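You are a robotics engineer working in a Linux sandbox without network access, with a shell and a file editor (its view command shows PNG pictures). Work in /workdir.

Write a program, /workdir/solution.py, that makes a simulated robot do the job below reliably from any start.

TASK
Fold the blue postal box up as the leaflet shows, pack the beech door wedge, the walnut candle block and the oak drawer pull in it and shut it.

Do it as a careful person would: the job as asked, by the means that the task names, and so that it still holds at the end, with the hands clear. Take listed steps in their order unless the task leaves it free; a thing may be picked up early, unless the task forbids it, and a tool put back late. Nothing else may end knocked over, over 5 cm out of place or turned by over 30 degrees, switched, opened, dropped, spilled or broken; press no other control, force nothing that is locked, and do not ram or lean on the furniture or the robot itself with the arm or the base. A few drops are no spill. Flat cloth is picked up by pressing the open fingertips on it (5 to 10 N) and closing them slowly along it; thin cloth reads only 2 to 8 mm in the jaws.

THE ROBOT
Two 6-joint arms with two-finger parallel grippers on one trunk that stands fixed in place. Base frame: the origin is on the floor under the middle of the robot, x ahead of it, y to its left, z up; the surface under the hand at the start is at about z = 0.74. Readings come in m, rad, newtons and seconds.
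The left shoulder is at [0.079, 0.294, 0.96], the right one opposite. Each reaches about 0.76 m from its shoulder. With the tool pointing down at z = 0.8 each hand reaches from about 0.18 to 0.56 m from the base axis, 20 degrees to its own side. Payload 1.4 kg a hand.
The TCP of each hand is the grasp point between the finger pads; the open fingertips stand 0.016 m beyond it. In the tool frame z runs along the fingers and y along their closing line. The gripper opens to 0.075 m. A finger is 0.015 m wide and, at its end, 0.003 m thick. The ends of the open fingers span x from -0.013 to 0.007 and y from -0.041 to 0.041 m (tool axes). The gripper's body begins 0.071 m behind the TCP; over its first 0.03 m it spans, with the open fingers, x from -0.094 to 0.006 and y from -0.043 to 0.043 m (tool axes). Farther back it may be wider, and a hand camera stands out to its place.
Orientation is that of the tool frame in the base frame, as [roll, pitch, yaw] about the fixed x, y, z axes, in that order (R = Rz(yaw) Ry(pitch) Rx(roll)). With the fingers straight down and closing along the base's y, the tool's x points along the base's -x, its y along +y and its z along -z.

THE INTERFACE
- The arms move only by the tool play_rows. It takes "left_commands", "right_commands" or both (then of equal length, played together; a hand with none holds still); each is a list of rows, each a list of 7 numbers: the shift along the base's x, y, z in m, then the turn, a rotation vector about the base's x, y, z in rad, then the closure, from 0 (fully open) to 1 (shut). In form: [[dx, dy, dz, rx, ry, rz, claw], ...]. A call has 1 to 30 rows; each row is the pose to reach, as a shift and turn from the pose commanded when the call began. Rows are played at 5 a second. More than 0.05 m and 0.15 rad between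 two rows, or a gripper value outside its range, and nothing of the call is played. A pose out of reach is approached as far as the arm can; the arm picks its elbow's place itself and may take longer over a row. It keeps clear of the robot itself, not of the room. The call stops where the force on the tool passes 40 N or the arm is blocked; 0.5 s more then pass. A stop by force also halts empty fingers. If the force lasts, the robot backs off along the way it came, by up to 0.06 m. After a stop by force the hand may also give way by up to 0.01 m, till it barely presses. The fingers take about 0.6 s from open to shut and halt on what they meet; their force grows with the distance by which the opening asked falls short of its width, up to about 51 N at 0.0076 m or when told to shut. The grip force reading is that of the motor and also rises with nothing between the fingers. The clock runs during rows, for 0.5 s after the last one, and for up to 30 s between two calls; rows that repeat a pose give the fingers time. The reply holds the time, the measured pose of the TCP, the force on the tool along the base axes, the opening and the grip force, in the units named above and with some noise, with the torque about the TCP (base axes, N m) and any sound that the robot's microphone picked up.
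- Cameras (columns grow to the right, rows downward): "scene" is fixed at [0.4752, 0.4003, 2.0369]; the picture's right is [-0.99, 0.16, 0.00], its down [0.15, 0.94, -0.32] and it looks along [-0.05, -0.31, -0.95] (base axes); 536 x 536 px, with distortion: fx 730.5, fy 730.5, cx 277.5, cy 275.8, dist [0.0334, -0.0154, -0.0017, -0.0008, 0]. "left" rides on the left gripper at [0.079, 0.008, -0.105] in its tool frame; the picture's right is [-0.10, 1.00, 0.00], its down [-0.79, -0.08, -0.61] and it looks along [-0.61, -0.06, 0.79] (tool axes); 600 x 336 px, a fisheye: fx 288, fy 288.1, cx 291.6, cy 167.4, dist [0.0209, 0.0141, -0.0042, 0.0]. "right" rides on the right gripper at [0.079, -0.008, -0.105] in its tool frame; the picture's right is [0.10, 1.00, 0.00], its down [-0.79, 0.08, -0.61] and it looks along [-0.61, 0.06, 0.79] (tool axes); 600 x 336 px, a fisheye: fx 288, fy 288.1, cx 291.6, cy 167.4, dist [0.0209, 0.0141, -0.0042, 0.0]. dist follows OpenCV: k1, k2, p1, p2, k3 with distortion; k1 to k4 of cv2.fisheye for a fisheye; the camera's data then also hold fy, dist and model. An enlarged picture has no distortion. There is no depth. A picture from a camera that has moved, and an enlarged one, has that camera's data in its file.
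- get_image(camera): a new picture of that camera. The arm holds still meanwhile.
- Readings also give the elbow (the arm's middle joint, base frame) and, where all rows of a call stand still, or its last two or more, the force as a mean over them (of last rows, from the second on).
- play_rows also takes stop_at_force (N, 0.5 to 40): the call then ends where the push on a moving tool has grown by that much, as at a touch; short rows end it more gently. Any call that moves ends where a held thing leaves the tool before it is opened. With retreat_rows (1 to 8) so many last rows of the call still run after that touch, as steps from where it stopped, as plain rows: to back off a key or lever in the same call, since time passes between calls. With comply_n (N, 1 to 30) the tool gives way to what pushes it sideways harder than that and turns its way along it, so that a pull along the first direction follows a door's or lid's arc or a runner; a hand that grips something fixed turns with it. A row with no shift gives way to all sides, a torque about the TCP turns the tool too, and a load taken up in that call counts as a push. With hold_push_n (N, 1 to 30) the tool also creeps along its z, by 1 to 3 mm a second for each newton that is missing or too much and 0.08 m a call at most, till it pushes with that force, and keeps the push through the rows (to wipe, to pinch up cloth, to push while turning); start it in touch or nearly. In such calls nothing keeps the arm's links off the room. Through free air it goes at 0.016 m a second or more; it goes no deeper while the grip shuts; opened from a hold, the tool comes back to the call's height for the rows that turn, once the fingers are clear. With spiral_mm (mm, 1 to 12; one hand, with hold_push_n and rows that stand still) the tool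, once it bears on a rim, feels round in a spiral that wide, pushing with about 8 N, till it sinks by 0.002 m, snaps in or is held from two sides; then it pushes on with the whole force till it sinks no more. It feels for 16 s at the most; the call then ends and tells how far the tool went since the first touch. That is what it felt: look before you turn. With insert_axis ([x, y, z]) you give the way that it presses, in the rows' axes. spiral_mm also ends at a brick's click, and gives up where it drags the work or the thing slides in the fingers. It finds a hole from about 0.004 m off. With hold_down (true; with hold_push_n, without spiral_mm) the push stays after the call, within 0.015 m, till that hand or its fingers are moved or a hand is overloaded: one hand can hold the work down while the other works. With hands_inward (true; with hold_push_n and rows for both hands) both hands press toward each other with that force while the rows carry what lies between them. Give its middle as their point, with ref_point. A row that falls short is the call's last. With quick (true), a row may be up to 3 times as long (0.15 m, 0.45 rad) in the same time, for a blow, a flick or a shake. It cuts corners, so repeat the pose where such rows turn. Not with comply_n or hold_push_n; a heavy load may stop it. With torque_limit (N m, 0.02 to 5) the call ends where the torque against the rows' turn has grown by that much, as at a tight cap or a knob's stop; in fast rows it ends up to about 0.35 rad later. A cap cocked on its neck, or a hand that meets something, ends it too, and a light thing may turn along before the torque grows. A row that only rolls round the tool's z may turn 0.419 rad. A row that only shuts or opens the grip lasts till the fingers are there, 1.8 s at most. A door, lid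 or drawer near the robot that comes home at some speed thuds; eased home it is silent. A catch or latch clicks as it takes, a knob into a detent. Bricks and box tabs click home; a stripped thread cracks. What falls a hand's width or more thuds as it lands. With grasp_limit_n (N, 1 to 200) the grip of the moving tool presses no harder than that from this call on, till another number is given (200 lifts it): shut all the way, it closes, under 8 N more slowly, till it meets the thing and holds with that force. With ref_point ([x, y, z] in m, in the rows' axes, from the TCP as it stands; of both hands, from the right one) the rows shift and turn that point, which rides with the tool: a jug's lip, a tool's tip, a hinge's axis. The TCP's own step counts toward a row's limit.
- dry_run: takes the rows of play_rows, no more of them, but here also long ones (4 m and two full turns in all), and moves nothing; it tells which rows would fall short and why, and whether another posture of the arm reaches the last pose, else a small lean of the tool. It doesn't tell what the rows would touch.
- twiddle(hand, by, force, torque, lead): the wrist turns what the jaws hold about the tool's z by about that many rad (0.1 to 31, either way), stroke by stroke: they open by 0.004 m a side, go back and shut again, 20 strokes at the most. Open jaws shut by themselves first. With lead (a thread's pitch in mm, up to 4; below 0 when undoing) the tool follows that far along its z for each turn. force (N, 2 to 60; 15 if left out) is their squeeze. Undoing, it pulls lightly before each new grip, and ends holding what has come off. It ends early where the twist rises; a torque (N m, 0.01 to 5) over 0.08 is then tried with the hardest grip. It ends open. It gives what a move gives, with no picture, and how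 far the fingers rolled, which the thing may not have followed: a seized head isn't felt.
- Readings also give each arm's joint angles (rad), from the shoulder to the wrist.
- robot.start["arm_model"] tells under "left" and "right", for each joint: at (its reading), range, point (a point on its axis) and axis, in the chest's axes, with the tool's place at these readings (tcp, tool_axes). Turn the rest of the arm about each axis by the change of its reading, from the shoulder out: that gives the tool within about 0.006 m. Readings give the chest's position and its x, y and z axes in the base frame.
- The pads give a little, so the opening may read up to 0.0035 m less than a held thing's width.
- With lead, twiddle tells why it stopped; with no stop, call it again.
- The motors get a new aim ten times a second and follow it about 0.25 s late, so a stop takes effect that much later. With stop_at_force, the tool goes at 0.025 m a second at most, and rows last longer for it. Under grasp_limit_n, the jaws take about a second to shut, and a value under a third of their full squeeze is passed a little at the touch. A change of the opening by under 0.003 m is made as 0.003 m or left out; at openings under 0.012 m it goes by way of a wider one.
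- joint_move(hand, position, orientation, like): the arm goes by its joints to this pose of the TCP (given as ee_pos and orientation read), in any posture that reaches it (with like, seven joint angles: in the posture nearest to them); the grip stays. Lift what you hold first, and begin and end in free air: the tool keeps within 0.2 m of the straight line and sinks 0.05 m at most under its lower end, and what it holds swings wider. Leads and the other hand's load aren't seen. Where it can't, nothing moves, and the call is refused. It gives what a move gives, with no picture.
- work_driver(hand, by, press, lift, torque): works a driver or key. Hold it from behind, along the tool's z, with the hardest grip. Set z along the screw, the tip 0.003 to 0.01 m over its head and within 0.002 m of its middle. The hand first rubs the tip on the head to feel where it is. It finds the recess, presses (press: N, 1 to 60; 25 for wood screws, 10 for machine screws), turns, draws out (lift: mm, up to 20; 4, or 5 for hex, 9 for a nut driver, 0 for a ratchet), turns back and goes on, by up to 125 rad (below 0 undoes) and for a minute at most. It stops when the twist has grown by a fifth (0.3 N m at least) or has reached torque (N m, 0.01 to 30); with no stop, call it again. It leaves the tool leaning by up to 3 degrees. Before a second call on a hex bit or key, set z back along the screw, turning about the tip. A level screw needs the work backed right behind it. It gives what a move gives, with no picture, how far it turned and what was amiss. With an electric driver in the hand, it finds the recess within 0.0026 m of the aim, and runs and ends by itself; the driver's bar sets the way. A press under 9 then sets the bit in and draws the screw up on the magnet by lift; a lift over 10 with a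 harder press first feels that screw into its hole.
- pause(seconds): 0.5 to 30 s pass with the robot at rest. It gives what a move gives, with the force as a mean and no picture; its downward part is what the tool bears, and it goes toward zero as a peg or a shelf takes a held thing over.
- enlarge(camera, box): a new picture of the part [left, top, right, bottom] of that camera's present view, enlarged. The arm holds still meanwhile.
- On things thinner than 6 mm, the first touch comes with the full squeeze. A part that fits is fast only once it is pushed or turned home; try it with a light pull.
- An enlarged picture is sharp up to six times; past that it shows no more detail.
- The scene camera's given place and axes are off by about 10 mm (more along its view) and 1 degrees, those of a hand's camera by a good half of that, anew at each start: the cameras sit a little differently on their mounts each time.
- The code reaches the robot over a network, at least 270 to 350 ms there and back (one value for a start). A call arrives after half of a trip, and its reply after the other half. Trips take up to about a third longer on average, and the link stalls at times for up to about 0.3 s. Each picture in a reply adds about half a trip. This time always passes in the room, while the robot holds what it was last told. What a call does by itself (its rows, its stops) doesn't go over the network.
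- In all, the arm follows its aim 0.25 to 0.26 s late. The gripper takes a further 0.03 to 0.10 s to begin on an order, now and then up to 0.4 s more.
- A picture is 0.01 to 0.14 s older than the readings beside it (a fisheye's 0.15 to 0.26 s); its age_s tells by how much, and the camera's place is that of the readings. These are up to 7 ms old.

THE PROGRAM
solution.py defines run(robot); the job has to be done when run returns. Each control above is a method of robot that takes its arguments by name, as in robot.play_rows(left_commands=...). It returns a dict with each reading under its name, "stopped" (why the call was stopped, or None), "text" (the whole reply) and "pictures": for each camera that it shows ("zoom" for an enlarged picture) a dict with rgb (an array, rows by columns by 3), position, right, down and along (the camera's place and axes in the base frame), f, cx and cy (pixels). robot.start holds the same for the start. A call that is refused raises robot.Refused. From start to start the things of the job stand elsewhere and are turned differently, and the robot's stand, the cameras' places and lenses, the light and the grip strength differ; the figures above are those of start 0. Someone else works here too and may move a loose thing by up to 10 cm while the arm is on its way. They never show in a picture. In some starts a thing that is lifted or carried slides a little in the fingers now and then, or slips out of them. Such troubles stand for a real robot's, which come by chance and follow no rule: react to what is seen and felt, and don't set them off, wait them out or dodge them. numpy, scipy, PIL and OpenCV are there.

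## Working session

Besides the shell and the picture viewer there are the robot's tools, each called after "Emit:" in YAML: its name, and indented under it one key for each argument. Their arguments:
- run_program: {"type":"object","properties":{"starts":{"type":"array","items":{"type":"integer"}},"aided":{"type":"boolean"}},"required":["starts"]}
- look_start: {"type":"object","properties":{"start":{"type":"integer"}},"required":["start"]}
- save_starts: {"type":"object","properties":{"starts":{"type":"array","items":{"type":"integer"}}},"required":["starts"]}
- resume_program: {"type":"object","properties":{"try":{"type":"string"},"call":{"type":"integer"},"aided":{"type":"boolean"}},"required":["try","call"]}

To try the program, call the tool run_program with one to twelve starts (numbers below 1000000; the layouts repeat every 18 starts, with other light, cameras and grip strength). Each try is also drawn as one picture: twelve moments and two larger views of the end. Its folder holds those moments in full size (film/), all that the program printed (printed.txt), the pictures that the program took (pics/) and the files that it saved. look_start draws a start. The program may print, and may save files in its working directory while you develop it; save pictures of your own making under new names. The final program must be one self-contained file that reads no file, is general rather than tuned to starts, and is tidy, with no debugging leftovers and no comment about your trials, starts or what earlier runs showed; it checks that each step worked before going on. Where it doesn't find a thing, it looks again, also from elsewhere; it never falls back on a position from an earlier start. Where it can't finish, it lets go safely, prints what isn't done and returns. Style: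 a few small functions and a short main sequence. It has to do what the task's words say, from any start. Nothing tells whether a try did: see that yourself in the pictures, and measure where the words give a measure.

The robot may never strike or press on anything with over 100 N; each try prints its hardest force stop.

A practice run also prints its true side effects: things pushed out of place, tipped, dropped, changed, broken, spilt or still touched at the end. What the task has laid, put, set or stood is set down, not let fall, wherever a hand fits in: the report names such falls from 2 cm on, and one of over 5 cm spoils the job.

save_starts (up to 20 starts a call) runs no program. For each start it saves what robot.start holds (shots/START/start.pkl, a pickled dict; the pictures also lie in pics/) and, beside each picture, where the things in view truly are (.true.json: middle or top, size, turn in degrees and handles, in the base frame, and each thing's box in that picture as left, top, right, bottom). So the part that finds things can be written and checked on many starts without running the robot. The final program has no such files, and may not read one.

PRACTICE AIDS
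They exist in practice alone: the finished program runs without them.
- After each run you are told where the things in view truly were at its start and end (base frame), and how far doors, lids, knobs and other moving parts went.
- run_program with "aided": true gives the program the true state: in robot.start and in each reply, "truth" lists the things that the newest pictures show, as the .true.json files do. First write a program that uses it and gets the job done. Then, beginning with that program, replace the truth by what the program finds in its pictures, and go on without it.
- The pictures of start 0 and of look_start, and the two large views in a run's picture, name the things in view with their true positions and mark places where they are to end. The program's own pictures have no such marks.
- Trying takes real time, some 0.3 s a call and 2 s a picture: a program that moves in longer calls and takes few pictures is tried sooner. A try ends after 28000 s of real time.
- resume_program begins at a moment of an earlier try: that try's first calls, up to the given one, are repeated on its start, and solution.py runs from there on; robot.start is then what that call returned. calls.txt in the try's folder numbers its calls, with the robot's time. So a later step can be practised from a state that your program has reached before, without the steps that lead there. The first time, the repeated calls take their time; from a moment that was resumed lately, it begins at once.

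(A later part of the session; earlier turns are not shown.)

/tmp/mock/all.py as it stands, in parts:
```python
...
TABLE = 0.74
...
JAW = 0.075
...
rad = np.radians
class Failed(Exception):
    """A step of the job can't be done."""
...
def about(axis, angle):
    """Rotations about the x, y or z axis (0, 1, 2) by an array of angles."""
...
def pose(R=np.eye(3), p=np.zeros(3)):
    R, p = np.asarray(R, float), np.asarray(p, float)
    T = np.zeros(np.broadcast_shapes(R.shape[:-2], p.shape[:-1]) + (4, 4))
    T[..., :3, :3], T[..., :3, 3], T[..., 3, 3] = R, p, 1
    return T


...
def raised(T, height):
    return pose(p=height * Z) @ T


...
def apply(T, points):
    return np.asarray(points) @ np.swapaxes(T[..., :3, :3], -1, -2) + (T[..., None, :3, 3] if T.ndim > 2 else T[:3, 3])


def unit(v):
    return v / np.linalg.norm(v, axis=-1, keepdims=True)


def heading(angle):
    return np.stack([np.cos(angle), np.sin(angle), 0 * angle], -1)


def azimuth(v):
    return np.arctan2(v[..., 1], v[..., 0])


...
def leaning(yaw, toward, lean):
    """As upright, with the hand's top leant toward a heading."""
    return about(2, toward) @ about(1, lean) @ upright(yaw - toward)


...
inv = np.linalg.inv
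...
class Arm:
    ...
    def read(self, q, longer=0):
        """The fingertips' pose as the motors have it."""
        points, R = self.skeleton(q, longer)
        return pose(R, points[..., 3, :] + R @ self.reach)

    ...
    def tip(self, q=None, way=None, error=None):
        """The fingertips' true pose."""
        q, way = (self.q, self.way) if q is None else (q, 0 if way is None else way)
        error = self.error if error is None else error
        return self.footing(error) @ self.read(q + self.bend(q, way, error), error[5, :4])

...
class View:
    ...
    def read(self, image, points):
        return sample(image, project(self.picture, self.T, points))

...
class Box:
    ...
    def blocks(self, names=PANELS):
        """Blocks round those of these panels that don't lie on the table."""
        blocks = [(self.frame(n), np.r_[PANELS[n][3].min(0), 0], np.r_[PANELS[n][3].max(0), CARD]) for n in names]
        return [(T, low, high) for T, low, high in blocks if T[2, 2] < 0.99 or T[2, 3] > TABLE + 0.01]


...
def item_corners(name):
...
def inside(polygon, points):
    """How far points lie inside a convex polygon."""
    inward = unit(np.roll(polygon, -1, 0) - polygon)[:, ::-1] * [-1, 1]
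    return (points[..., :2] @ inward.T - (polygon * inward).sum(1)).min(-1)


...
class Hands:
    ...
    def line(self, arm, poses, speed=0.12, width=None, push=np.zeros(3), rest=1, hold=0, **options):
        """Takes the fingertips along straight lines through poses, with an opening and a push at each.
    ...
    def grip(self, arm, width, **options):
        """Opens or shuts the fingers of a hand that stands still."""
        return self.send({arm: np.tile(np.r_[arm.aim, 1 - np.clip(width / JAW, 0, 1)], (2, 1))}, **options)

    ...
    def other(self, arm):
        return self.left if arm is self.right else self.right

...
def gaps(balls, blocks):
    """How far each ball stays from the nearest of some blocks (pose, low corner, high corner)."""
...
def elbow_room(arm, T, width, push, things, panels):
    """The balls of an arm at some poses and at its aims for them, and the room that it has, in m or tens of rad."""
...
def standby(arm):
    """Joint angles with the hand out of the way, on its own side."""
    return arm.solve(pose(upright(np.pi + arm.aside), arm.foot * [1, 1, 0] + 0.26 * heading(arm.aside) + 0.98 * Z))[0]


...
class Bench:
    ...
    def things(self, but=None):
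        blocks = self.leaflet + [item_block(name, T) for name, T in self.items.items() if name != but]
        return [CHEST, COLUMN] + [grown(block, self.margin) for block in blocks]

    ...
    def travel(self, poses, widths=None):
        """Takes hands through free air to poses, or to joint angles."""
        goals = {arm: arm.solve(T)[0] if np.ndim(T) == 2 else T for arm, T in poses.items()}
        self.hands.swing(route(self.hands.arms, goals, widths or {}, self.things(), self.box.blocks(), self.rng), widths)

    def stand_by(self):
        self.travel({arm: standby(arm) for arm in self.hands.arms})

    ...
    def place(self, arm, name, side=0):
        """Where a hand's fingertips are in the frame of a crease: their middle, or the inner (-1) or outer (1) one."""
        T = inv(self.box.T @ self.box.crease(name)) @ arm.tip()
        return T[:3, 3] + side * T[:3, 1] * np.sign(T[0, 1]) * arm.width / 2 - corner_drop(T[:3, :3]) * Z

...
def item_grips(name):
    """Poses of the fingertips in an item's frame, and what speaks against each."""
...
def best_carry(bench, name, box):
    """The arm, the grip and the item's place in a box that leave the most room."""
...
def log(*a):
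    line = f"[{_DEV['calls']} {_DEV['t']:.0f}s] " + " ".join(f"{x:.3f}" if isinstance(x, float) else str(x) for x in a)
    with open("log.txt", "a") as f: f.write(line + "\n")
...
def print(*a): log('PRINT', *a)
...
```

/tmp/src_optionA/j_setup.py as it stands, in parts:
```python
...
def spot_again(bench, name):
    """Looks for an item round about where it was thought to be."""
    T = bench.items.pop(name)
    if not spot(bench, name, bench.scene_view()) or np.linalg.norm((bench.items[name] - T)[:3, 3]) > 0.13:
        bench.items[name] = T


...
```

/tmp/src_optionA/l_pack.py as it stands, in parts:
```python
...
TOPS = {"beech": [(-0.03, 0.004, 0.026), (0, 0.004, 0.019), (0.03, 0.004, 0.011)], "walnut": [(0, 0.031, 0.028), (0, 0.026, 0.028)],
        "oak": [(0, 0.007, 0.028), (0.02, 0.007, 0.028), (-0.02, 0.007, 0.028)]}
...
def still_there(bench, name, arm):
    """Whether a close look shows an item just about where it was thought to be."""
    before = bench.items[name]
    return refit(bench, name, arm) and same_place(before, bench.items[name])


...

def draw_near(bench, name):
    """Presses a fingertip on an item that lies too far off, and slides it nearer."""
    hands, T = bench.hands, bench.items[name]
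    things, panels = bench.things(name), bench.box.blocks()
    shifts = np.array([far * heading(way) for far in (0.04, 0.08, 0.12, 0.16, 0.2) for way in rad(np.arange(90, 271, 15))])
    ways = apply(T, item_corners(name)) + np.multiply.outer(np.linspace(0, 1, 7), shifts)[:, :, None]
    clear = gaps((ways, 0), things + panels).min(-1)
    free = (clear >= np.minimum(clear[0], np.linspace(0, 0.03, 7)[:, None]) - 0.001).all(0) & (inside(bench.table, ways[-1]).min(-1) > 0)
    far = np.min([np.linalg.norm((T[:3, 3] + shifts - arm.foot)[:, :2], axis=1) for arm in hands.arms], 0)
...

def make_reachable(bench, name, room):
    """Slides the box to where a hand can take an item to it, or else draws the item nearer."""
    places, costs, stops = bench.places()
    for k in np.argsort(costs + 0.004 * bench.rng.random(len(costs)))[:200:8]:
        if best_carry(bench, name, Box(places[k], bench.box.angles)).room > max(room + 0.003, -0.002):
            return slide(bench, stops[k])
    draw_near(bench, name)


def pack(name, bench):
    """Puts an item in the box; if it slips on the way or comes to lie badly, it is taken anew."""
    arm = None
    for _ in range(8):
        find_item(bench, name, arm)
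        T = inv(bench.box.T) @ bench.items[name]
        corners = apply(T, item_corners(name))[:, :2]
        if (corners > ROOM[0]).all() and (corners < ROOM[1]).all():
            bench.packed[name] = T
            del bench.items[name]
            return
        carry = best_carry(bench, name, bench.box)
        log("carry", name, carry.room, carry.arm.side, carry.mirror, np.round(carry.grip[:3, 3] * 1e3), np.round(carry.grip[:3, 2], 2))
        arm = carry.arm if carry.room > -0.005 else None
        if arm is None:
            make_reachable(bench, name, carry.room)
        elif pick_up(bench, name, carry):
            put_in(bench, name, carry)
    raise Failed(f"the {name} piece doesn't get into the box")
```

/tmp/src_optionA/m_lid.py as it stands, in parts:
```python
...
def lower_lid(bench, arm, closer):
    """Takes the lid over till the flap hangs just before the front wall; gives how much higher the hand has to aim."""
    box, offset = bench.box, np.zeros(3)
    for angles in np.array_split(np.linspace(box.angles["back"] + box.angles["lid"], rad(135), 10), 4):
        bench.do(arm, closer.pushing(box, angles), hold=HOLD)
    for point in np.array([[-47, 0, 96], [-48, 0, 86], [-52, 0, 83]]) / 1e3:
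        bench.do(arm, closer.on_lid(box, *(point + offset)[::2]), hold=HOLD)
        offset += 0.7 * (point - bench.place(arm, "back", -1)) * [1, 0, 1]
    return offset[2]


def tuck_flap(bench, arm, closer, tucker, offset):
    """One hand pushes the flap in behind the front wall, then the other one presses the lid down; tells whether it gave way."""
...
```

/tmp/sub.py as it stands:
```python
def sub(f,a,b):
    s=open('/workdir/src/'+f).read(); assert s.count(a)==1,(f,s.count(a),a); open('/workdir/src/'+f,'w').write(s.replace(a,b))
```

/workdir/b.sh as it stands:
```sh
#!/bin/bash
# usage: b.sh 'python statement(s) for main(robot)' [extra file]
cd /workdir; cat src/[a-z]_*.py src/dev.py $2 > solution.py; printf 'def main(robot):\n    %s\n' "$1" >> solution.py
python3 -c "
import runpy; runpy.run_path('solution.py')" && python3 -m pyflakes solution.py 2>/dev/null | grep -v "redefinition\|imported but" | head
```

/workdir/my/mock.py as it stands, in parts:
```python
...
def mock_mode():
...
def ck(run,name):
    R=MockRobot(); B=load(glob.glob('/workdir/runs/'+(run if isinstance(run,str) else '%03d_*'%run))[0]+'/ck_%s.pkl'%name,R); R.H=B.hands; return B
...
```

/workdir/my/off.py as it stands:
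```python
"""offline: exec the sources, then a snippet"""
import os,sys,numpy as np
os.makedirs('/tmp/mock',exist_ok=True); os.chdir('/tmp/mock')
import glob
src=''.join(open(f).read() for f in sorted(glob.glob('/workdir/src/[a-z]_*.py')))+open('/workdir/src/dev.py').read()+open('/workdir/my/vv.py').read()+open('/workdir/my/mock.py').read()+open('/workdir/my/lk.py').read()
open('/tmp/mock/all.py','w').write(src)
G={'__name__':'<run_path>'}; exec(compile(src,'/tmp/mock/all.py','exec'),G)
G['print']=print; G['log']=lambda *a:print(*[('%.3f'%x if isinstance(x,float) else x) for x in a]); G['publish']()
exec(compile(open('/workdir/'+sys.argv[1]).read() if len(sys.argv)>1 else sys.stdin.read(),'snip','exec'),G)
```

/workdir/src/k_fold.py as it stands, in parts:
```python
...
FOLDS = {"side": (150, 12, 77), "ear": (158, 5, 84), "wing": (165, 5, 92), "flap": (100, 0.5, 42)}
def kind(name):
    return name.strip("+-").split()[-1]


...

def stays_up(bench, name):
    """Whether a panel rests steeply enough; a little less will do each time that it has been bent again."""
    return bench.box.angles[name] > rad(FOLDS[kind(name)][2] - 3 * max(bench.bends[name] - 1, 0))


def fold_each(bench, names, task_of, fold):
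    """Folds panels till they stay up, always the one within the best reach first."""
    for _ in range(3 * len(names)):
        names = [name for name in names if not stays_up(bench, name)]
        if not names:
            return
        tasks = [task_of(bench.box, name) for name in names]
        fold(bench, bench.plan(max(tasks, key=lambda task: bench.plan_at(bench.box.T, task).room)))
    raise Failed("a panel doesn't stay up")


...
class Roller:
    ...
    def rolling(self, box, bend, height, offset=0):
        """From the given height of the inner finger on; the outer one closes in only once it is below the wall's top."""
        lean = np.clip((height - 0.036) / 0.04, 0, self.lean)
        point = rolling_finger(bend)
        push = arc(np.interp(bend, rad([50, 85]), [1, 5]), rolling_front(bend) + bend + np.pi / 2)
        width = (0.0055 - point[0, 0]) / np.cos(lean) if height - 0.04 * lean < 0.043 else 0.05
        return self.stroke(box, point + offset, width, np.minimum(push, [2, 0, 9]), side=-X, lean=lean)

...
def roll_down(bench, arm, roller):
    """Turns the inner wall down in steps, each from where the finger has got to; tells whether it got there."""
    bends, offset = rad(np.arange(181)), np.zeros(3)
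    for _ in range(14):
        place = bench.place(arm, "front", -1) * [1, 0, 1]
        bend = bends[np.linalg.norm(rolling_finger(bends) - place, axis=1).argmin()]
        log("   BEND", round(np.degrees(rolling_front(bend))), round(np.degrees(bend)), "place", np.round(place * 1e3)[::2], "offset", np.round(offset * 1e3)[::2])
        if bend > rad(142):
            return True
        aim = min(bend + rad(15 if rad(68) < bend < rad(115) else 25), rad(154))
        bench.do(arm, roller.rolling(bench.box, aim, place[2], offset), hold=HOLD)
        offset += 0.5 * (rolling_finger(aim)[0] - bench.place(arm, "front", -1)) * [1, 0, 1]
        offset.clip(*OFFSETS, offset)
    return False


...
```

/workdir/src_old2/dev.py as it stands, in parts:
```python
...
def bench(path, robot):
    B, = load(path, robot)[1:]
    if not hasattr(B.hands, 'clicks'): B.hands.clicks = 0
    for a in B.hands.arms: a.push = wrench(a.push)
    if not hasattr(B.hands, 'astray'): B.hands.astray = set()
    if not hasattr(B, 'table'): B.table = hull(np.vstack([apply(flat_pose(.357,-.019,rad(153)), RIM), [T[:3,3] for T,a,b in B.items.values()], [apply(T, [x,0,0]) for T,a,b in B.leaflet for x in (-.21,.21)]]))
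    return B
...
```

```bash
cd /workdir; grep -n -A8 "def corner_drop\|def leaning\|def upright\|^TIP\|def stroke" src/*.py | grep -v '^--' | cut -d- -f3- | cut -c1-170 | grep -v '^$'; cat src/g_shape.py | sed -n 1,62p; grep -h -A9 "\] draw " runs/070_start29/log.txt | grep -E "draw|item err|spot|refit" | cut -c1-110 | head -32
```

```text
src/a_base.py:15:TIP = 0.018                      # where the fingertips touch, beyond the TCP
JAW = 0.075
X, Y, Z = np.eye(3)
rad = np.radians
class Failed(Exception):
    """A step of the job can't be done."""
src/a_base.py:89:def upright(yaw):
    """Fingers down, with the camera's side of the hand toward the heading yaw."""
    return about(2, yaw) @ np.diag([1.0, -1.0, -1.0])
src/a_base.py:94:def leaning(yaw, toward, lean):
    """As upright, with the hand's top leant toward a heading."""
    return about(2, toward) @ about(1, lean) @ upright(yaw - toward)
def wrench(push, R=np.eye(3)):
    """A force followed by a torque (none, if only a force is given), turned by R."""
    push = np.asarray(push, float)
    return np.concatenate([push[..., :3] @ R.T, push[..., 3:] @ R.T if push.shape[-1] > 3 else 0 * push], -1)
src/g_shape.py:17:TIPS = 12                        # so many of an arm's balls, the first ones, are meant to touch things
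CHEST = (np.eye(4), np.array([-0.16, -0.46, 0.79]), np.array([0.169, 0.46, 0.848]))
COLUMN = (np.eye(4), np.array([-0.09, -0.08, 0]), np.array([0.09, 0.08, 0.8]))
def hand_balls(width, T, load=Arm.load):
    """Middles and radii of the balls that fill a hand with its fingertips at T."""
    sides = np.tile([1, -1], len(FINGER))[:, None]
    hand = np.vstack([np.repeat(FINGER, 2, 0) * np.c_[sides ** 2, sides, sides ** 2, sides ** 2], HAND, load])
src/h_plan.py:16:def stroke(frame, R, points, widths, pushes=(0, 0, 0), speed=0.08, side=np.zeros(3)):
    """The pad of the finger on that side (with none, the middle) goes through points of a frame."""
    points = np.atleast_2d(points)
    widths = np.broadcast_to(widths, len(points))
    aside = R[..., 1] * np.sign(R[..., 1] @ side)[..., None] * widths[:, None] / 2
    return Stroke(frame @ pose(R, points - aside), widths, wrench(pushes, frame[:3, :3]) + np.zeros((len(points), 6)), speed)
def chain(*strokes):
src/h_plan.py:34:def corner_drop(R):
    """How far the fingertips' lowest corner lies under their middle."""
    return 0.006 * np.abs(R[..., 2, 0])
def elbow_room(arm, T, width, push, things, panels):
    """The balls of an arm at some poses and at its aims for them, and the room that it has, in m or tens of rad."""
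    q, margin = arm.solve(T)
    aim = q + arm.strain(q, push)
src/k_fold.py:40:    def stroke(self, box, back, rolls, widths, press=0, lift=0, inward=0, height=0, squeeze=0, speed=0.05):
        """The inner finger stands so far back from the crease, and the hand rolls about its tip."""
        rolls, widths, press, lift, inward, height = np.broadcast_arrays(*map(np.atleast_1d, (rolls, widths, press, lift, inward, height)))
        none = np.zeros(len(rolls))
        R = leaning(self.yaw + none, np.pi + none, rolls) @ about(1, self.pitch)
        points = np.c_[none - back, none + self.along, CARD / 2 + height + corner_drop(R) + 0.002 * np.sin(rolls).clip(0)]
        pushes = np.c_[-inward, none, lift - press, none, -(press + lift) * widths / 2 * np.cos(rolls), none]
        return stroke(box.crease(self.name), R, points, widths, pushes, speed, -X)._replace(widths=widths - squeeze)
src/k_fold.py:121:    def stroke(self, box, angles, width, height=0.032, slack=0):
        """With slack, the jaws allow for the side wall's leaning out."""
        side = "side" + self.name[-1]
        frame = box.folded({side: np.pi / 2}).crease(self.name)
        out = arc(1, angles) @ frame[:3, :3].T
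        yaw = azimuth(arc(self.flip, np.maximum(angles, self.first)) @ frame[:3, :3].T)
        width = width + 0.03 * np.sin(self.first - np.array(angles)).clip(0)
        points = frame[:3, 3] * [1, 1, 0] + (0.039 + 0.005 * self.flip) * out + np.multiply.outer(height + 0 * yaw, Z)
        points += np.multiply.outer(slack * 0.045 * np.cos(box.angles[side]), PANELS[side][2])
src/k_fold.py:190:    def stroke(self, box, points, pushes=(0, 0, 0), speed=0.06):
        return stroke(box.crease("front"), self.R, points + self.along + corner_drop(self.R) * Z, 0.04, pushes, speed, X)
    def beside(self, *heights):
        return (self.r + 0.007) * X + np.outer(np.array(heights) - CARD / 2, Z)
    def lifting(self, box, press):
        """Lands beside the flat panels, presses on their edge and takes it up by friction."""
        up = rad([2, 10, 25, 40])
src/k_fold.py:299:    def stroke(self, box, points, widths, pushes=(0, 0, 0), speed=0.06, side=0 * X, lean=0.0):
        return stroke(box.crease("front"), about(1, lean) @ self.R, np.array(points) + corner_drop(self.R) * Z, widths, pushes, speed, side)
    def raising(self, box):
        """Comes down behind the wall, and takes it up by its ridge."""
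        fronts = np.linspace(box.angles["front"], np.pi / 2, 6)
        points = (arc(0.0508, fronts) + 0.002 * X - np.outer(np.interp(fronts, rad([30, 60]), [0.018, 0.013]), Z)).clip(0)
        behind = max(points[0, 0], behind_edge(fronts[0], bend_of(box), 0)[0, 0]) + 0.014
        pushes = np.outer(np.interp(fronts, rad([45, 80]), [6, 4]), -X)
src/m_lid.py:19:    def stroke(self, box, points, widths=0, pushes=(0, 0, 0)):
        return stroke(box.crease("back"), self.R, np.array(points) + self.along * Y + corner_drop(self.R) * Z, widths, pushes, 0.07, -X)
    def lifting(self, box, angles, width, back=0, pull=0):
        """The jaws stand astride the flap and take the lid's end up."""
        angles, back = np.broadcast_arrays(np.atleast_1d(angles), back)
        R = about(1, -0.6 * angles) @ self.R
        points = arc(0.204, angles, self.along) - R[:, :, 2] * (0.018 + back[:, None])
        return stroke(box.crease("back"), R, points, width, arc(pull, angles + 0.6), 0.08)
src/m_lid.py:108:    def stroke(self, box, x, z, width=0, push=0, aside=0, steep=True):
        R = self.steep if steep else self.leant
        return stroke(box.crease("front"), R, np.array([x, self.along + aside, z]) + corner_drop(R) * Z, width, -push * X, 0.08, -X)
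    def holding(self, box):
        """The jaws' ends stand astride the wall's top corner."""
        return self.stroke(box, -0.006, 0.0535, 0.01, steep=False)
    def leaving(self, box):


# ---------------------------------------------------------------- clearances

def beads(a, b, r0, r1, n):
    return np.linspace([*a, r0], [*b, r1], n) / 1e3


# Balls (x, y, z, radius) in the fingertips' frame that fill one finger and the rest of a hand.
FINGER = np.vstack([beads((3.5, 1, -2), (2, 4, -28), 2, 4.5, 3), beads((-3.5, 1, -2), (-22, 4, -28), 2, 4.5, 3),
                    beads((0, 7, -42), (-29, 7, -42), 7.5, 7, 2), beads((-4, 10, -57), (-46, 10, -57), 11, 10, 3),
                    beads((-5, 12, -74), (-85, 12, -76), 12, 11, 4)])
HAND = np.vstack([beads((-7, y, -95), (-79, y, -95), 17, 17, 4) for y in (-28, 0, 28)]
                 + [beads((-44, 0, -124), (-44, 0, -194), 31, 31, 3), beads((-82, 0, -117), (-82, 0, -117), 18, 18, 1),
                    beads((5, 0, -133), (55, 0, -133), 12, 12, 3), beads((85, 0, -130), (85, 0, -130), 21, 21, 1)])
EXTREMES = [3, 11, 14, 19]       # the balls of a hand that stand out farthest
TIPS = 12                        # so many of an arm's balls, the first ones, are meant to touch things
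CHEST = (np.eye(4), np.array([-0.16, -0.46, 0.79]), np.array([0.169, 0.46, 0.848]))
COLUMN = (np.eye(4), np.array([-0.09, -0.08, 0]), np.array([0.09, 0.08, 0.8]))


def hand_balls(width, T, load=Arm.load):
    """Middles and radii of the balls that fill a hand with its fingertips at T."""
    sides = np.tile([1, -1], len(FINGER))[:, None]
    hand = np.vstack([np.repeat(FINGER, 2, 0) * np.c_[sides ** 2, sides, sides ** 2, sides ** 2], HAND, load])
    spread = np.multiply.outer(width, np.vstack([sides * Y / 2, np.zeros((len(hand) - len(sides), 3))]))
    return apply(T, hand[:, :3] + spread), hand[:, 3]


def arm_balls(arm, q, width):
    """Middles and radii of the balls that fill an arm, but for its shoulder."""
    q = q + arm.error[0]
    shoulder, elbow, fore, wrist = np.moveaxis(arm.skeleton(q)[0][..., None, :], -3, 0)
    across = heading(arm.sign * q[..., :1] + np.pi / 2)
    up, out = np.cross(unit(fore - elbow), across), np.cross(unit(wrist - fore), across)
    s = np.linspace(0, 1, 6)[:, None]
    links = np.concatenate([shoulder + (elbow - shoulder) * s[3:], elbow + (fore - elbow) * s + 0.058 * (1 - s) * up,
                            (fore + wrist) / 2, wrist + 0.052 * out], -2)
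    hand, radii = hand_balls(width, arm.read(q), arm.load)
    middles = np.concatenate([hand, links], -2)
    radii = np.r_[radii, np.array([35, 40, 45, 42, 38, 35, 33, 33, 36, 34, 37]) / 1e3]
    return np.float32(apply(arm.footing(arm.error), middles)), np.float32(radii)


def gaps(balls, blocks):
    """How far each ball stays from the nearest of some blocks (pose, low corner, high corner)."""
    middles, radii = balls
    nearest = np.ones(middles.shape[:-1])
    for T, low, high in blocks:
        beyond = np.abs((middles - apply(T, (low + high) / 2)) @ T[:3, :3]) - (high - low) / 2
        nearest = np.minimum(nearest, np.sqrt((np.maximum(beyond, 0) ** 2).sum(-1)))
    return nearest - radii


def ball_gap(a, b):
    """How far two sets of balls stay apart."""
    square = (a[0] ** 2).sum(-1)[..., :, None] + (b[0] ** 2).sum(-1)[..., None, :] - 2 * a[0] @ np.swapaxes(b[0], -1, -2)
    return ((np.sqrt(np.abs(square)) - b[1]).min(-1) - a[1]).min(-1)


def over_table(balls):
    return balls[0][..., 2] - balls[1] - TABLE
[433 991s] draw oak [-0.12  0.    0.  ] 0.011 [ 0.68 -0.39 -0.62]
[436 1006s]    item err oak [   1.    0. -180.] [(0.754, 0)]
[436 1006s] refit oak [-0.75   0.    -2.985] [0.47 0.47]
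[443 1023s]    item err oak [15.  4.  0.] [(0.751, 90)]
[443 1023s] spot oak [0.72  0.197 1.204] 0.520
[444 1023s]    item err oak [16.  4. -1.] [(0.751, 90)]
[444 1023s] refit oak [ 0.     0.75  -1.492] [0.5]
[444 1023s] draw oak [0.   0.04 0.  ] 0.014 [ 0.57 -0.   -0.82]
[447 1038s]    item err oak [15.  4. -1.] [(0.751, 90)]
[447 1038s] refit oak [ 0.   -0.75  0.  ] [0.51 0.48]
[453 1052s]    item err oak [14.  3. -0.] [(0.751, 90)]
[453 1052s] spot oak [0.722 0.242 1.23 ] 0.483
[454 1052s]    item err oak [14.  3. -0.] [(0.751, 90)]
[454 1052s] refit oak [0. 0. 0.] [0.48]
[454 1052s] draw oak [-0.113 -0.113  0.   ] 0.016 [ 0.61 -0.35 -0.71]
[457 1066s]    item err oak [15.  4. -2.] [(0.751, 90)]
[457 1066s] refit oak [-0.75   0.75  -1.492] [0.28 0.46]
[463 1082s]    item err oak [6. 4. 1.] [(0.751, 90)]
[463 1082s] spot oak [0.603 0.12  1.23 ] 0.509
[464 1082s]    item err oak [8. 4. 1.] [(0.751, 90)]
[464 1082s] refit oak [0.75 1.5  0.  ] [0.49]
[464 1082s] draw oak [-0.01   0.039  0.   ] 0.030 [ 0.24 -0.24 -0.94]
[467 1097s]    item err oak [8. 4. 2.] [(0.751, 90)]
[467 1097s] refit oak [0.    0.    1.492] [0.55 0.26]
[473 1110s]    item err oak [ 7.  4. -0.] [(0.751, 90)]
[473 1110s] spot oak [0.596 0.161 1.23 ] 0.494
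[474 1110s]    item err oak [ 7.  3. -0.] [(0.751, 90)]
[474 1110s] refit oak [ 0.75 -0.75  0.  ] [0.51]
[492 1140s] draw beech [-0.113 -0.113  0.   ] 0.002 [ 0.8  -0.46 -0.37]
[495 1150s]    item err beech [-1.  0.  1.] [(0.754, 0)]
[495 1150s] refit beech [0.75 0.75 0.  ] [0.28 0.63]
[502 1169s]    item err beech [0. 0. 0.] [(0.754, 0)]
```

```bash
cd /workdir; cat my/mock.py | head -60; python3 my/off.py <<'E'
mock_mode()
import glob
for run in '066_start11 066_start15 066_start3 068_start12 068_start2 068_start6 068_start7 070_start24 070_start29 070_start34 075_start20 056_start1'.split():
    try: B=ck(run,'6')
    except Exception as e: print(run,'no'); continue
    out=[]
    for name,T in B.items.items():
        g,c=item_grips(name); things=B.things(name); r=[]
        for skews in ((0,),(-.3,.3),(-.6,.6)):
            if name=='walnut' and skews[0]<-.4: continue
            best=-1
            for skew in skews:
                D=T@pose(about(2,skew))@g
                for arm in B.hands.arms:
                    best=max(best,elbow_room(arm,np.stack([raised(D,.04),D]),JAW,0*Z,things,[])[3].min(0).max())
            r.append(round(best*1e3))
        out.append('%s(%.2f,%.2f) %s'%(name,T[0,3],T[1,3],r))
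    print(run,*out)
E
```

```text
class MockRobot:
    Refused=KeyError
    def __init__(s,start={}): s.start=start; s.t=0; s.n=0; s.H=None
    def rep(s): s.n+=1; return dict(stopped=None,text='',pictures={'zoom':None,'left':None,'right':None,'scene':None},t=s.t)
    def play_rows(s,**k):
        r=s.rep()
        for a in s.H.arms:
            rows=k.get(a.side+'_commands')
            if rows is None: continue
            rows=np.array(rows); assert len(rows)<=30 and np.isfinite(rows).all()
            d=np.diff(np.vstack([np.zeros(7),rows]),axis=0); assert np.linalg.norm(d[:,:3],axis=1).max()<.05
            T=a.read(a.aim)@pose(p=[0,0,-.018]); T=pose(turn(rows[-1,3:6])@T[:3,:3],T[:3,3]+rows[-1,:3])@pose(p=[0,0,.018])
            r.update({a.side+'_joint angles':np.insert(a.goal+(a.error[3]+PLAY)*-a.way,2,0),a.side+'_grip_width':max(.075*(1-rows[-1,6]),.025*s.__dict__.get('holding',0)),a.side+'_force':[0,0,0]}); n=len(rows)
        s.t+=n*.2+.85; r['t']=s.t
        return r
    def pause(s,seconds): s.t+=seconds; return s.rep()
    def __getattr__(s,n): return lambda **k:s.rep()
def mock_mode():
    def look(B,arm=None):
        a=B.box.angles; B.guesses=[]
        for n in a:
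            if n[:4]=='wing' and a[n]>rad(80): a[n]=rad(98)
            if 'ear' in n and a[n]>rad(70): a[n]=rad(88)
        if a['inner']>1: B.hands.clicks=2; a.update(ROLLED)
        if a['lid']>1: a.update(SHUT)
        return 0
    Bench.look=look; Bench.hand_view=lambda *a:None; Bench.scene_view=lambda *a:None; _DEV['notes']=False
    globals().update(spot_again=lambda *a:None, refit=lambda B,name,*a:True, holds_item=lambda arm:True, keep=lambda *a:None)
def ck(run,name):
    R=MockRobot(); B=load(glob.glob('/workdir/runs/'+(run if isinstance(run,str) else '%03d_*'%run))[0]+'/ck_%s.pkl'%name,R); R.H=B.hands; return B
def mock_bench(i,park=True):
    s=start(i); R=MockRobot(s); B=Bench(R); R.H=B.hands; b,it=truth(i); B.margin=0
    v=scene_view(i) or View(s['pictures']['scene'],camera_pose(s['pictures']['scene']))
    B.box=Box(flat_pose(*b)); B.leaflet=find_leaflet(v); B.items={n:flat_pose(*p) for n,p in it.items()}
    feet = apply(B.leaflet[0][0] @ inv(LEAFLET_FACE), [[x, y, 0] for x in (-0.21, 0.21) for y in (0, 0.15)])
    known = np.vstack([apply(B.box.T, 0.8 * B.box.corners()), feet, *(apply(T, item_corners(name)) for name, T in B.items.items())])
    B.table = find_table(v, known); B.v=v; B.known=hull(known)
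    if park: B.stand_by()
    return B
def rehearse(B,first=1,last=10,verbose=False):
    out=[]; t0=time.time(); old=log
    def lg(*a):
        if verbose: old(*a)
        if a[0]=='STEP': out.append('|')
        if a[0]=='plan' and a[1]!=['floor']: out.append('%.0f'%(a[2]*1e3))
        if a[0]=='SLIDE from': out.append('S(%.0f,%.0f,%.0f)'%tuple(a[3]*[100,100,1]))
        if a[0]=='carry': out.append('%s%.0f'%(a[1][0],a[2]*1e3))
        if a[0]=='draw': out.append('D%.0f'%(a[3]*1e3))
        if a[0]=='route' and a[3]>.003: out.append('r%.0f'%(a[3]*1e3))
        if a[0]=='FAILED': out.append('FAILED')
    globals().update(log=lg, print=lambda *a: out.append('!'+str(a[0])[:20]))
    try: steps(B,first,last)
    finally: globals().update(log=old, print=_print)
    R=getattr(B.hands.robot,'r',B.hands.robot) if isinstance(B.hands.robot,Spy) else B.hands.robot
    return ' '.join(out)+' t=%.0f calls=%d cpu=%.0f'%(R.t,R.n,time.time()-t0)
066_start11 beech(0.73,0.01) [-78, -66, -60] walnut(0.69,0.10) [17, 17] oak(0.79,0.22) [-77, -50, -68]
066_start15 beech(0.68,-0.05) [-146, 7, 21] walnut(0.60,0.11) [24, 33] oak(0.50,0.12) [43, 43, 43]
066_start3 beech(0.74,0.21) [9, 12, -2] walnut(0.64,0.16) [34, 38] oak(0.53,0.22) [48, 48, 49]
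068_start12 beech(0.76,-0.15) [15, 15, -8] walnut(0.69,-0.04) [-8, 15] oak(0.54,0.06) [46, 48, 50]
068_start2 beech(0.73,-0.03) [-49, 3, 0] walnut(0.74,0.12) [-44, -39] oak(0.65,0.19) [-97, 33, 40]
068_start6 beech(0.60,0.04) [24, 32, 38] walnut(0.67,-0.05) [15, 21] oak(0.56,0.22) [47, 47, 47]
068_start7 beech(0.66,-0.04) [10, 38, 30] walnut(0.53,0.07) [49, 50] oak(0.36,0.10) [48, 48, 48]
070_start24 beech(0.60,0.04) [25, 28, 36] walnut(0.67,-0.05) [22, 19] oak(0.55,0.22) [44, 44, 44]
070_start29 beech(0.73,0.00) [-86, -66, -63] walnut(0.69,0.10) [20, 20] oak(0.80,0.22) [-80, -53, -66]
070_start34 beech(0.64,-0.13) [35, 38, 38] walnut(0.66,0.02) [17, 17] oak(0.56,0.13) [42, 42, 42]
075_start20 beech(0.73,-0.02) [-52, 0, -3] walnut(0.75,0.12) [-44, -39] oak(0.65,0.19) [-102, 31, 40]
056_start1 beech(0.64,-0.01) [17, 18, 18] walnut(0.51,0.12) [47, 47] oak(0.55,0.27) [46, 47, 47]
```

```bash
cd /workdir; cp -r src /tmp/src_ctx15_start; PYTHONPATH=my python3 - <<'E'
from sub import sub
import re
s=open('src/l_pack.py').read()
a=s.index('def draw_near'); b=s.index('def make_reachable')
new='''def shift_nearer(bench, name, tippy):
    """The free way that brings an item best within reach; one that is tippy goes lengthwise."""
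    T = bench.items[name]
    shifts = np.array([far * heading(way) for far in (0.04, 0.08, 0.12, 0.16, 0.2) for way in rad(np.arange(90, 271, 15))])
    ways = apply(T, item_corners(name)) + np.multiply.outer(np.linspace(0, 1, 7), shifts)[:, :, None]
    clear = gaps((ways, 0), bench.things(name) + bench.box.blocks()).min(-1)
    free = (clear >= np.minimum(clear[0], np.linspace(0, 0.03, 7)[:, None]) - 0.001).all(0) & (inside(bench.table, ways[-1]).min(-1) > 0)
    far = np.min([np.linalg.norm((T[:3, 3] + shifts - arm.foot)[:, :2], axis=1) for arm in bench.hands.arms], 0)
    topples = tippy * (np.abs(unit(shifts) @ T[:3, 1]) > 0.58)
    return shifts[np.argmin(np.maximum(far, 0.48) + 0.1 * np.linalg.norm(shifts, axis=1) + 0.5 * topples + ~free)]


def skew_grips(name, T):
    """Poses of jaws that may stand askew and turn an item as they shut, and what speaks against each."""
    grips, costs = item_grips(name)
    skews = np.array([0, 0.25, -0.25] + [0.5, -0.5] * (name != "walnut"))
    return (np.vstack([T @ pose(about(2, skew) @ grips[:, :3, :3], grips[:, :3, 3]) for skew in skews]),
            np.add.outer(0.02 * skews ** 2, costs).ravel())


def top_presses(name, T):
    """Poses of shut jaws whose lowest corner bears on an item, and what speaks against each."""
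    R = leaning(*rad(list(product(range(0, 360, 20), range(120, 241, 15), (20, 35, 45, 52, 58, 63, 68)))).T)
    along, beyond, height = np.array(TOPS[name]).T[..., None, None]
    corner = 0.006 * np.tanh(8 * R[:, 2, :1]) * R[:, :, 0]
    poses = pose(R, T[:3, 3] + along * T[:3, 0] + beyond * heading(azimuth(R[:, :, 2])) + height * Z + corner).reshape(-1, 4, 4)
    return poses, 0.005 * poses[:, 2, 2] + 0.1 * (poses[:, 2, 3] - TABLE)


def plan_draw(bench, name):
    """The arm, its pose, its opening and its pressure with which to slide an item nearer, and the shift."""
    arms, things, panels = bench.hands.arms, bench.things(name), bench.box.blocks()
    for poses_on, width, press, least in ((skew_grips, JAW, 0, -0.003), (top_presses, 0, 5, -0.006)):
        (downs, costs), shift = poses_on(name, bench.items[name]), shift_nearer(bench, name, press and name != "walnut")
        ways = np.stack([raised(downs, 0.04), downs, pose(p=shift) @ downs])
        rooms = np.array([elbow_room(arm, ways, width, -press * Z, things, panels)[3].min(0) for arm in arms])
        merit = np.minimum(rooms, 0.01) - costs - (rooms < least) - 0.002 * bench.rng.random(rooms.shape)
        side, best = np.unravel_index(merit.argmax(), rooms.shape)
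        log("draw", name, shift, rooms[side, best], np.round(downs[best, :3, 2], 2), "press", press)
        if rooms[side, best] >= least:
            return arms[side], downs[best], width, press, shift
    raise Failed(f"the {name} piece is out of reach")


def draw_near(bench, name):
    """Slides an item that lies too far off nearer: in the jaws, or else under a fingertip."""
    hands, before = bench.hands, bench.items[name]
    arm, down, width, press, shift = plan_draw(bench, name)
    bench.travel({arm: raised(down, 0.04), hands.other(arm): standby(hands.other(arm))}, {arm: width})
    if still_there(bench, name, arm):
        down = bench.items[name] @ inv(before) @ down
        hands.line(arm, [raised(down, 0.006), down, down, down], 0.06, push=np.outer([0, 0.2, 0.8, 1], -press * Z))
        if width:
            hands.grip(arm, 0, grasp_limit_n=25)
        hands.line(arm, [down, pose(p=shift) @ down], 0.06, push=press * (0.4 * unit(shift) - Z))
        if width:
            hands.grip(arm, arm.width + 0.02, grasp_limit_n=200)
        hands.line(arm, [arm.tip(), raised(arm.tip(), 0.06)], 0.1)
        bench.items[name] = pose(p=shift) @ bench.items[name]
    bench.stand_by()
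    spot_again(bench, name)


'''
open('src/l_pack.py','w').write(s[:a]+new+s[b:])
sub('l_pack.py','''    for _ in range(8):
        find_item''','''    for _ in range(12):
        find_item''')
sub('k_fold.py','''def stays_up(bench, name):
    """Whether a panel rests steeply enough; a little less will do each time that it has been bent again."""
    return bench.box.angles[name] > rad(FOLDS[kind(name)][2] - 3 * max(bench.bends[name] - 1, 0))
''','''def stays_up(bench, name, slack=0):
    """Whether a panel rests steeply enough; a little less will do each time that it has been bent again."""
    return bench.box.angles[name] > rad(FOLDS[kind(name)][2] - max(3 * (bench.bends[name] - 1), slack))
''')
sub('k_fold.py','''    """Folds panels till they stay up, always the one within the best reach first."""
    for _ in range(3 * len(names)):
        names = [name for name in names if not stays_up(bench, name)]
        if not names:
            return
        tasks = [task_of(bench.box, name) for name in names]
''','''    """Folds panels till they all stay up, always the one within the best reach first."""
    left = names
    for _ in range(3 * len(names)):
        left = [name for name in names if not stays_up(bench, name, 0 if name in left else 6)]
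        if not left:
            return
        tasks = [task_of(bench.box, name) for name in left]
''')
sub('k_fold.py','height - 0.04 * lean < 0.043','height - 0.04 * lean < 0.046')
sub('k_fold.py','''    for _ in range(14):
        place''','''    for _ in range(16):
        place''')
sub('m_lid.py','''        offset += 0.7 * (point - bench.place(arm, "back", -1)) * [1, 0, 1]
    return offset[2]
''','''        offset += 0.7 * (point - bench.place(arm, "back", -1)) * [1, 0, 1]
        if offset[2] < -0.028:
            raise Failed("the lid doesn't go down")
    return offset[2]
''')
E
grep -n -A14 "def spot_again\|def spot(" src/j_setup.py; for s in 24 29 32 34 35 40; do my/r.sh 070_start$s 10 20 0 100 | grep "w73" | sed -n 2,4p | awk '{printf "%s %s %s %s %s %s %s %s| ", $3,$4,$5,$6,$7,$8,$9,$13}'; echo; done
```

```text
10:def spot(bench, name, view):
11-    """Looks for an item on the table, and closely at what seems to be it."""
12-    T = spot_item(view, name, [item_block(*item) for item in bench.items.items()] + bench.contents())
13-    if T is None:
14-        return False
15-    close = past_walls(closer(bench, view, apply(T, 2 * item_corners(name))), bench.box, T[:3, 3])
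16-    T, (match,) = fit_item([close], name, place_of(T), [0.018, 0.018, np.pi])
17-    log("spot", name, place_of(T), match)
18-    if match > 0.35:
19-        bench.items[name] = T
20-    return match > 0.35
21-
22-
23:def spot_again(bench, name):
24-    """Looks for an item round about where it was thought to be."""
25-    T = bench.items.pop(name)
26-    if not spot(bench, name, bench.scene_view()) or np.linalg.norm((bench.items[name] - T)[:3, 3]) > 0.13:
27-        bench.items[name] = T
28-
29-
30-def review(bench):
31-    """Looks whether the items on the table still lie where they did."""
32-    bench.stand_by()
33-    for name in list(bench.items):
34-        if not refit(bench, name):
35-            spot_again(bench, name)
36-
37-
[29 62 85] off [-1 -4 7] 4]| [30 61 72] off [0 -6 9] 6]| [30 60 65] off [0 -5 7] 4]| 
[-30 63 84] off [0 -3 6] 5]| [-30 62 72] off [0 -5 7] 5]| [-30 59 65] off [0 -5 6] 6]| 
[-28 63 90] off [2 -3 10] 4]| [-26 61 75] off [4 -5 13] 4]| [-27 57 68] off [3 -8 13] 5]| 
[-2 62 88] off [-2 -4 9] 6]| [-2 62 72] off [-2 -5 10] 5]| [-3 59 67] off [-3 -5 11] 5]| 
[32 63 83] off [2 -3 5] 4]| [32 62 71] off [2 -4 6] 5]| [32 58 66] off [2 -6 6] 4]| 
[0 62 87] off [0 -4 9] 4]| [0 61 71] off [0 -6 9] 5]| [0 59 65] off [0 -6 8] 5]| 
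```

```bash
cd /workdir; python3 my/off.py <<'E'
mock_mode()
for run in '070_start29 075_start20 068_start12 066_start15'.split():
    B=ck(run,'6'); t=time.time()
    for name in list(B.items):
        if best_carry(B,name,B.box).room<-.005:
            draw_near(B,name); print('   ->',run,name,round(best_carry(B,name,B.box).room*1e3),'%.1fs'%(time.time()-t))
E
./b.sh 'auto(robot)'
```

```text
draw beech [-0.113 -0.113  0.   ] -0.061 [ 0.51  0.41 -0.75] press 0
draw beech [-0.113 -0.113  0.   ] 0.003 [ 0.82 -0.22 -0.53] press 5
route 0.100 1.229 0.000
route 0 4.437 0.000
   -> 070_start29 beech 0 2.4s
draw oak [-0.12  0.    0.  ] -0.058 [ 0.7  -0.33 -0.63] press 0
draw oak [-0.12  0.    0.  ] 0.011 [ 0.76  0.2  -0.62] press 5
route 0 3.251 0.000
route 0 3.304 0.000
   -> 070_start29 oak 4 5.1s
draw beech [-0.113 -0.113  0.   ] -0.012 [ 0.75  0.18 -0.63] press 0
draw beech [-0.116 -0.031  0.   ] 0.010 [ 0.76 -0.2  -0.62] press 5
route 0.100 1.347 0.000
route 0 2.637 0.000
   -> 075_start20 beech 2 2.6s
draw walnut [-0.139 -0.08   0.   ] -0.038 [ 0.75  0.18 -0.63] press 0
draw walnut [-0.139 -0.08   0.   ] 0.008 [ 0.86 -0.23 -0.45] press 5
route 0 2.469 0.000
route 0 2.284 0.000
   -> 075_start20 walnut 6 5.3s
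draw oak [-0.116  0.031  0.   ] 0.011 [ 0.48  0.45 -0.75] press 0
route 0 2.130 0.000
route 0 2.066 0.000
   -> 075_start20 oak 10 6.2s
draw beech [-0.141 -0.141  0.   ] -0.006 [ 0.66  0.41 -0.63] press 0
draw beech [-0.139 -0.08   0.   ] 0.003 [ 0.66  0.66 -0.37] press 5
route 0.100 2.706 0.000
route 0.100 1.821 0.000
   -> 068_start12 beech 4 2.8s
draw walnut [-0.06  -0.104  0.   ] -0.005 [ 0.51  0.58 -0.64] press 0
draw walnut [-0.06  -0.104  0.   ] 0.018 [ 0.56  0.56 -0.62] press 5
route 0 2.288 0.000
route 0 1.976 0.000
   -> 068_start12 walnut 6 4.9s
draw beech [-0.113 -0.113  0.   ] 0.001 [ 0.42  0.64 -0.64] press 0
route 0.100 2.855 0.000
route 0.100 1.702 0.000
   -> 066_start15 beech 9 1.3s
```

```bash
cd /workdir; python3 my/off.py <<'E'
mock_mode()
for run,name in (('075_start20','beech'),('068_start12','beech'),('068_start12','walnut'),('066_start3','beech'),('068_start7','beech'),('070_start24','walnut'),('070_start34','walnut')):
    B=ck(run,'6'); downs,c=skew_grips(name,B.items[name]); sh=shift_nearer(B,name,0); o=[]
    for k in (0,.3,.5,1):
        ways=np.stack([raised(downs,.04),downs,pose(p=k*sh)@downs])
        o.append(round(1e3*max(elbow_room(a,ways,JAW,0*Z,B.things(name),B.box.blocks())[3].min(0).max() for a in B.hands.arms)))
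    print(run,name,sh,o, round(best_carry(B,name,B.box).room*1e3))
E
```

```text
075_start20 beech [-0.113 -0.113  0.   ] [-12, -16, -16, -12] -62
068_start12 beech [-0.141 -0.141  0.   ] [15, 15, 14, -6] -9
068_start12 walnut [-0.08  -0.139  0.   ] [15, 8, 2, -5] -38
066_start3 beech [-0.104  0.06   0.   ] [13, 9, 11, 13] -11
068_start7 beech [-0.052  0.193  0.   ] [8, -1, -1, -1] -17
070_start24 walnut [-0.2  0.   0. ] [15, 0, 1, -2] -13
070_start34 walnut [-0.01   0.039  0.   ] [17, 17, 14, 3] -9
```

```bash
cd /workdir; PYTHONPATH=my python3 - <<'E'
from sub import sub
sub('l_pack.py','''    for poses_on, width, press, least in ((skew_grips, JAW, 0, -0.003), (top_presses, 0, 5, -0.006)):
        (downs, costs), shift = poses_on(name, bench.items[name]), shift_nearer(bench, name, press and name != "walnut")
''','''    for poses_on, width, press, share, least in ((skew_grips, JAW, 0, 1, 0), (skew_grips, JAW, 0, 0.5, -0.003), (top_presses, 0, 5, 1, -0.006)):
        (downs, costs), shift = poses_on(name, bench.items[name]), share * shift_nearer(bench, name, press > 0 and name != "walnut")
''')
E
./b.sh 'auto(robot)'
```

```text
(no output)
```

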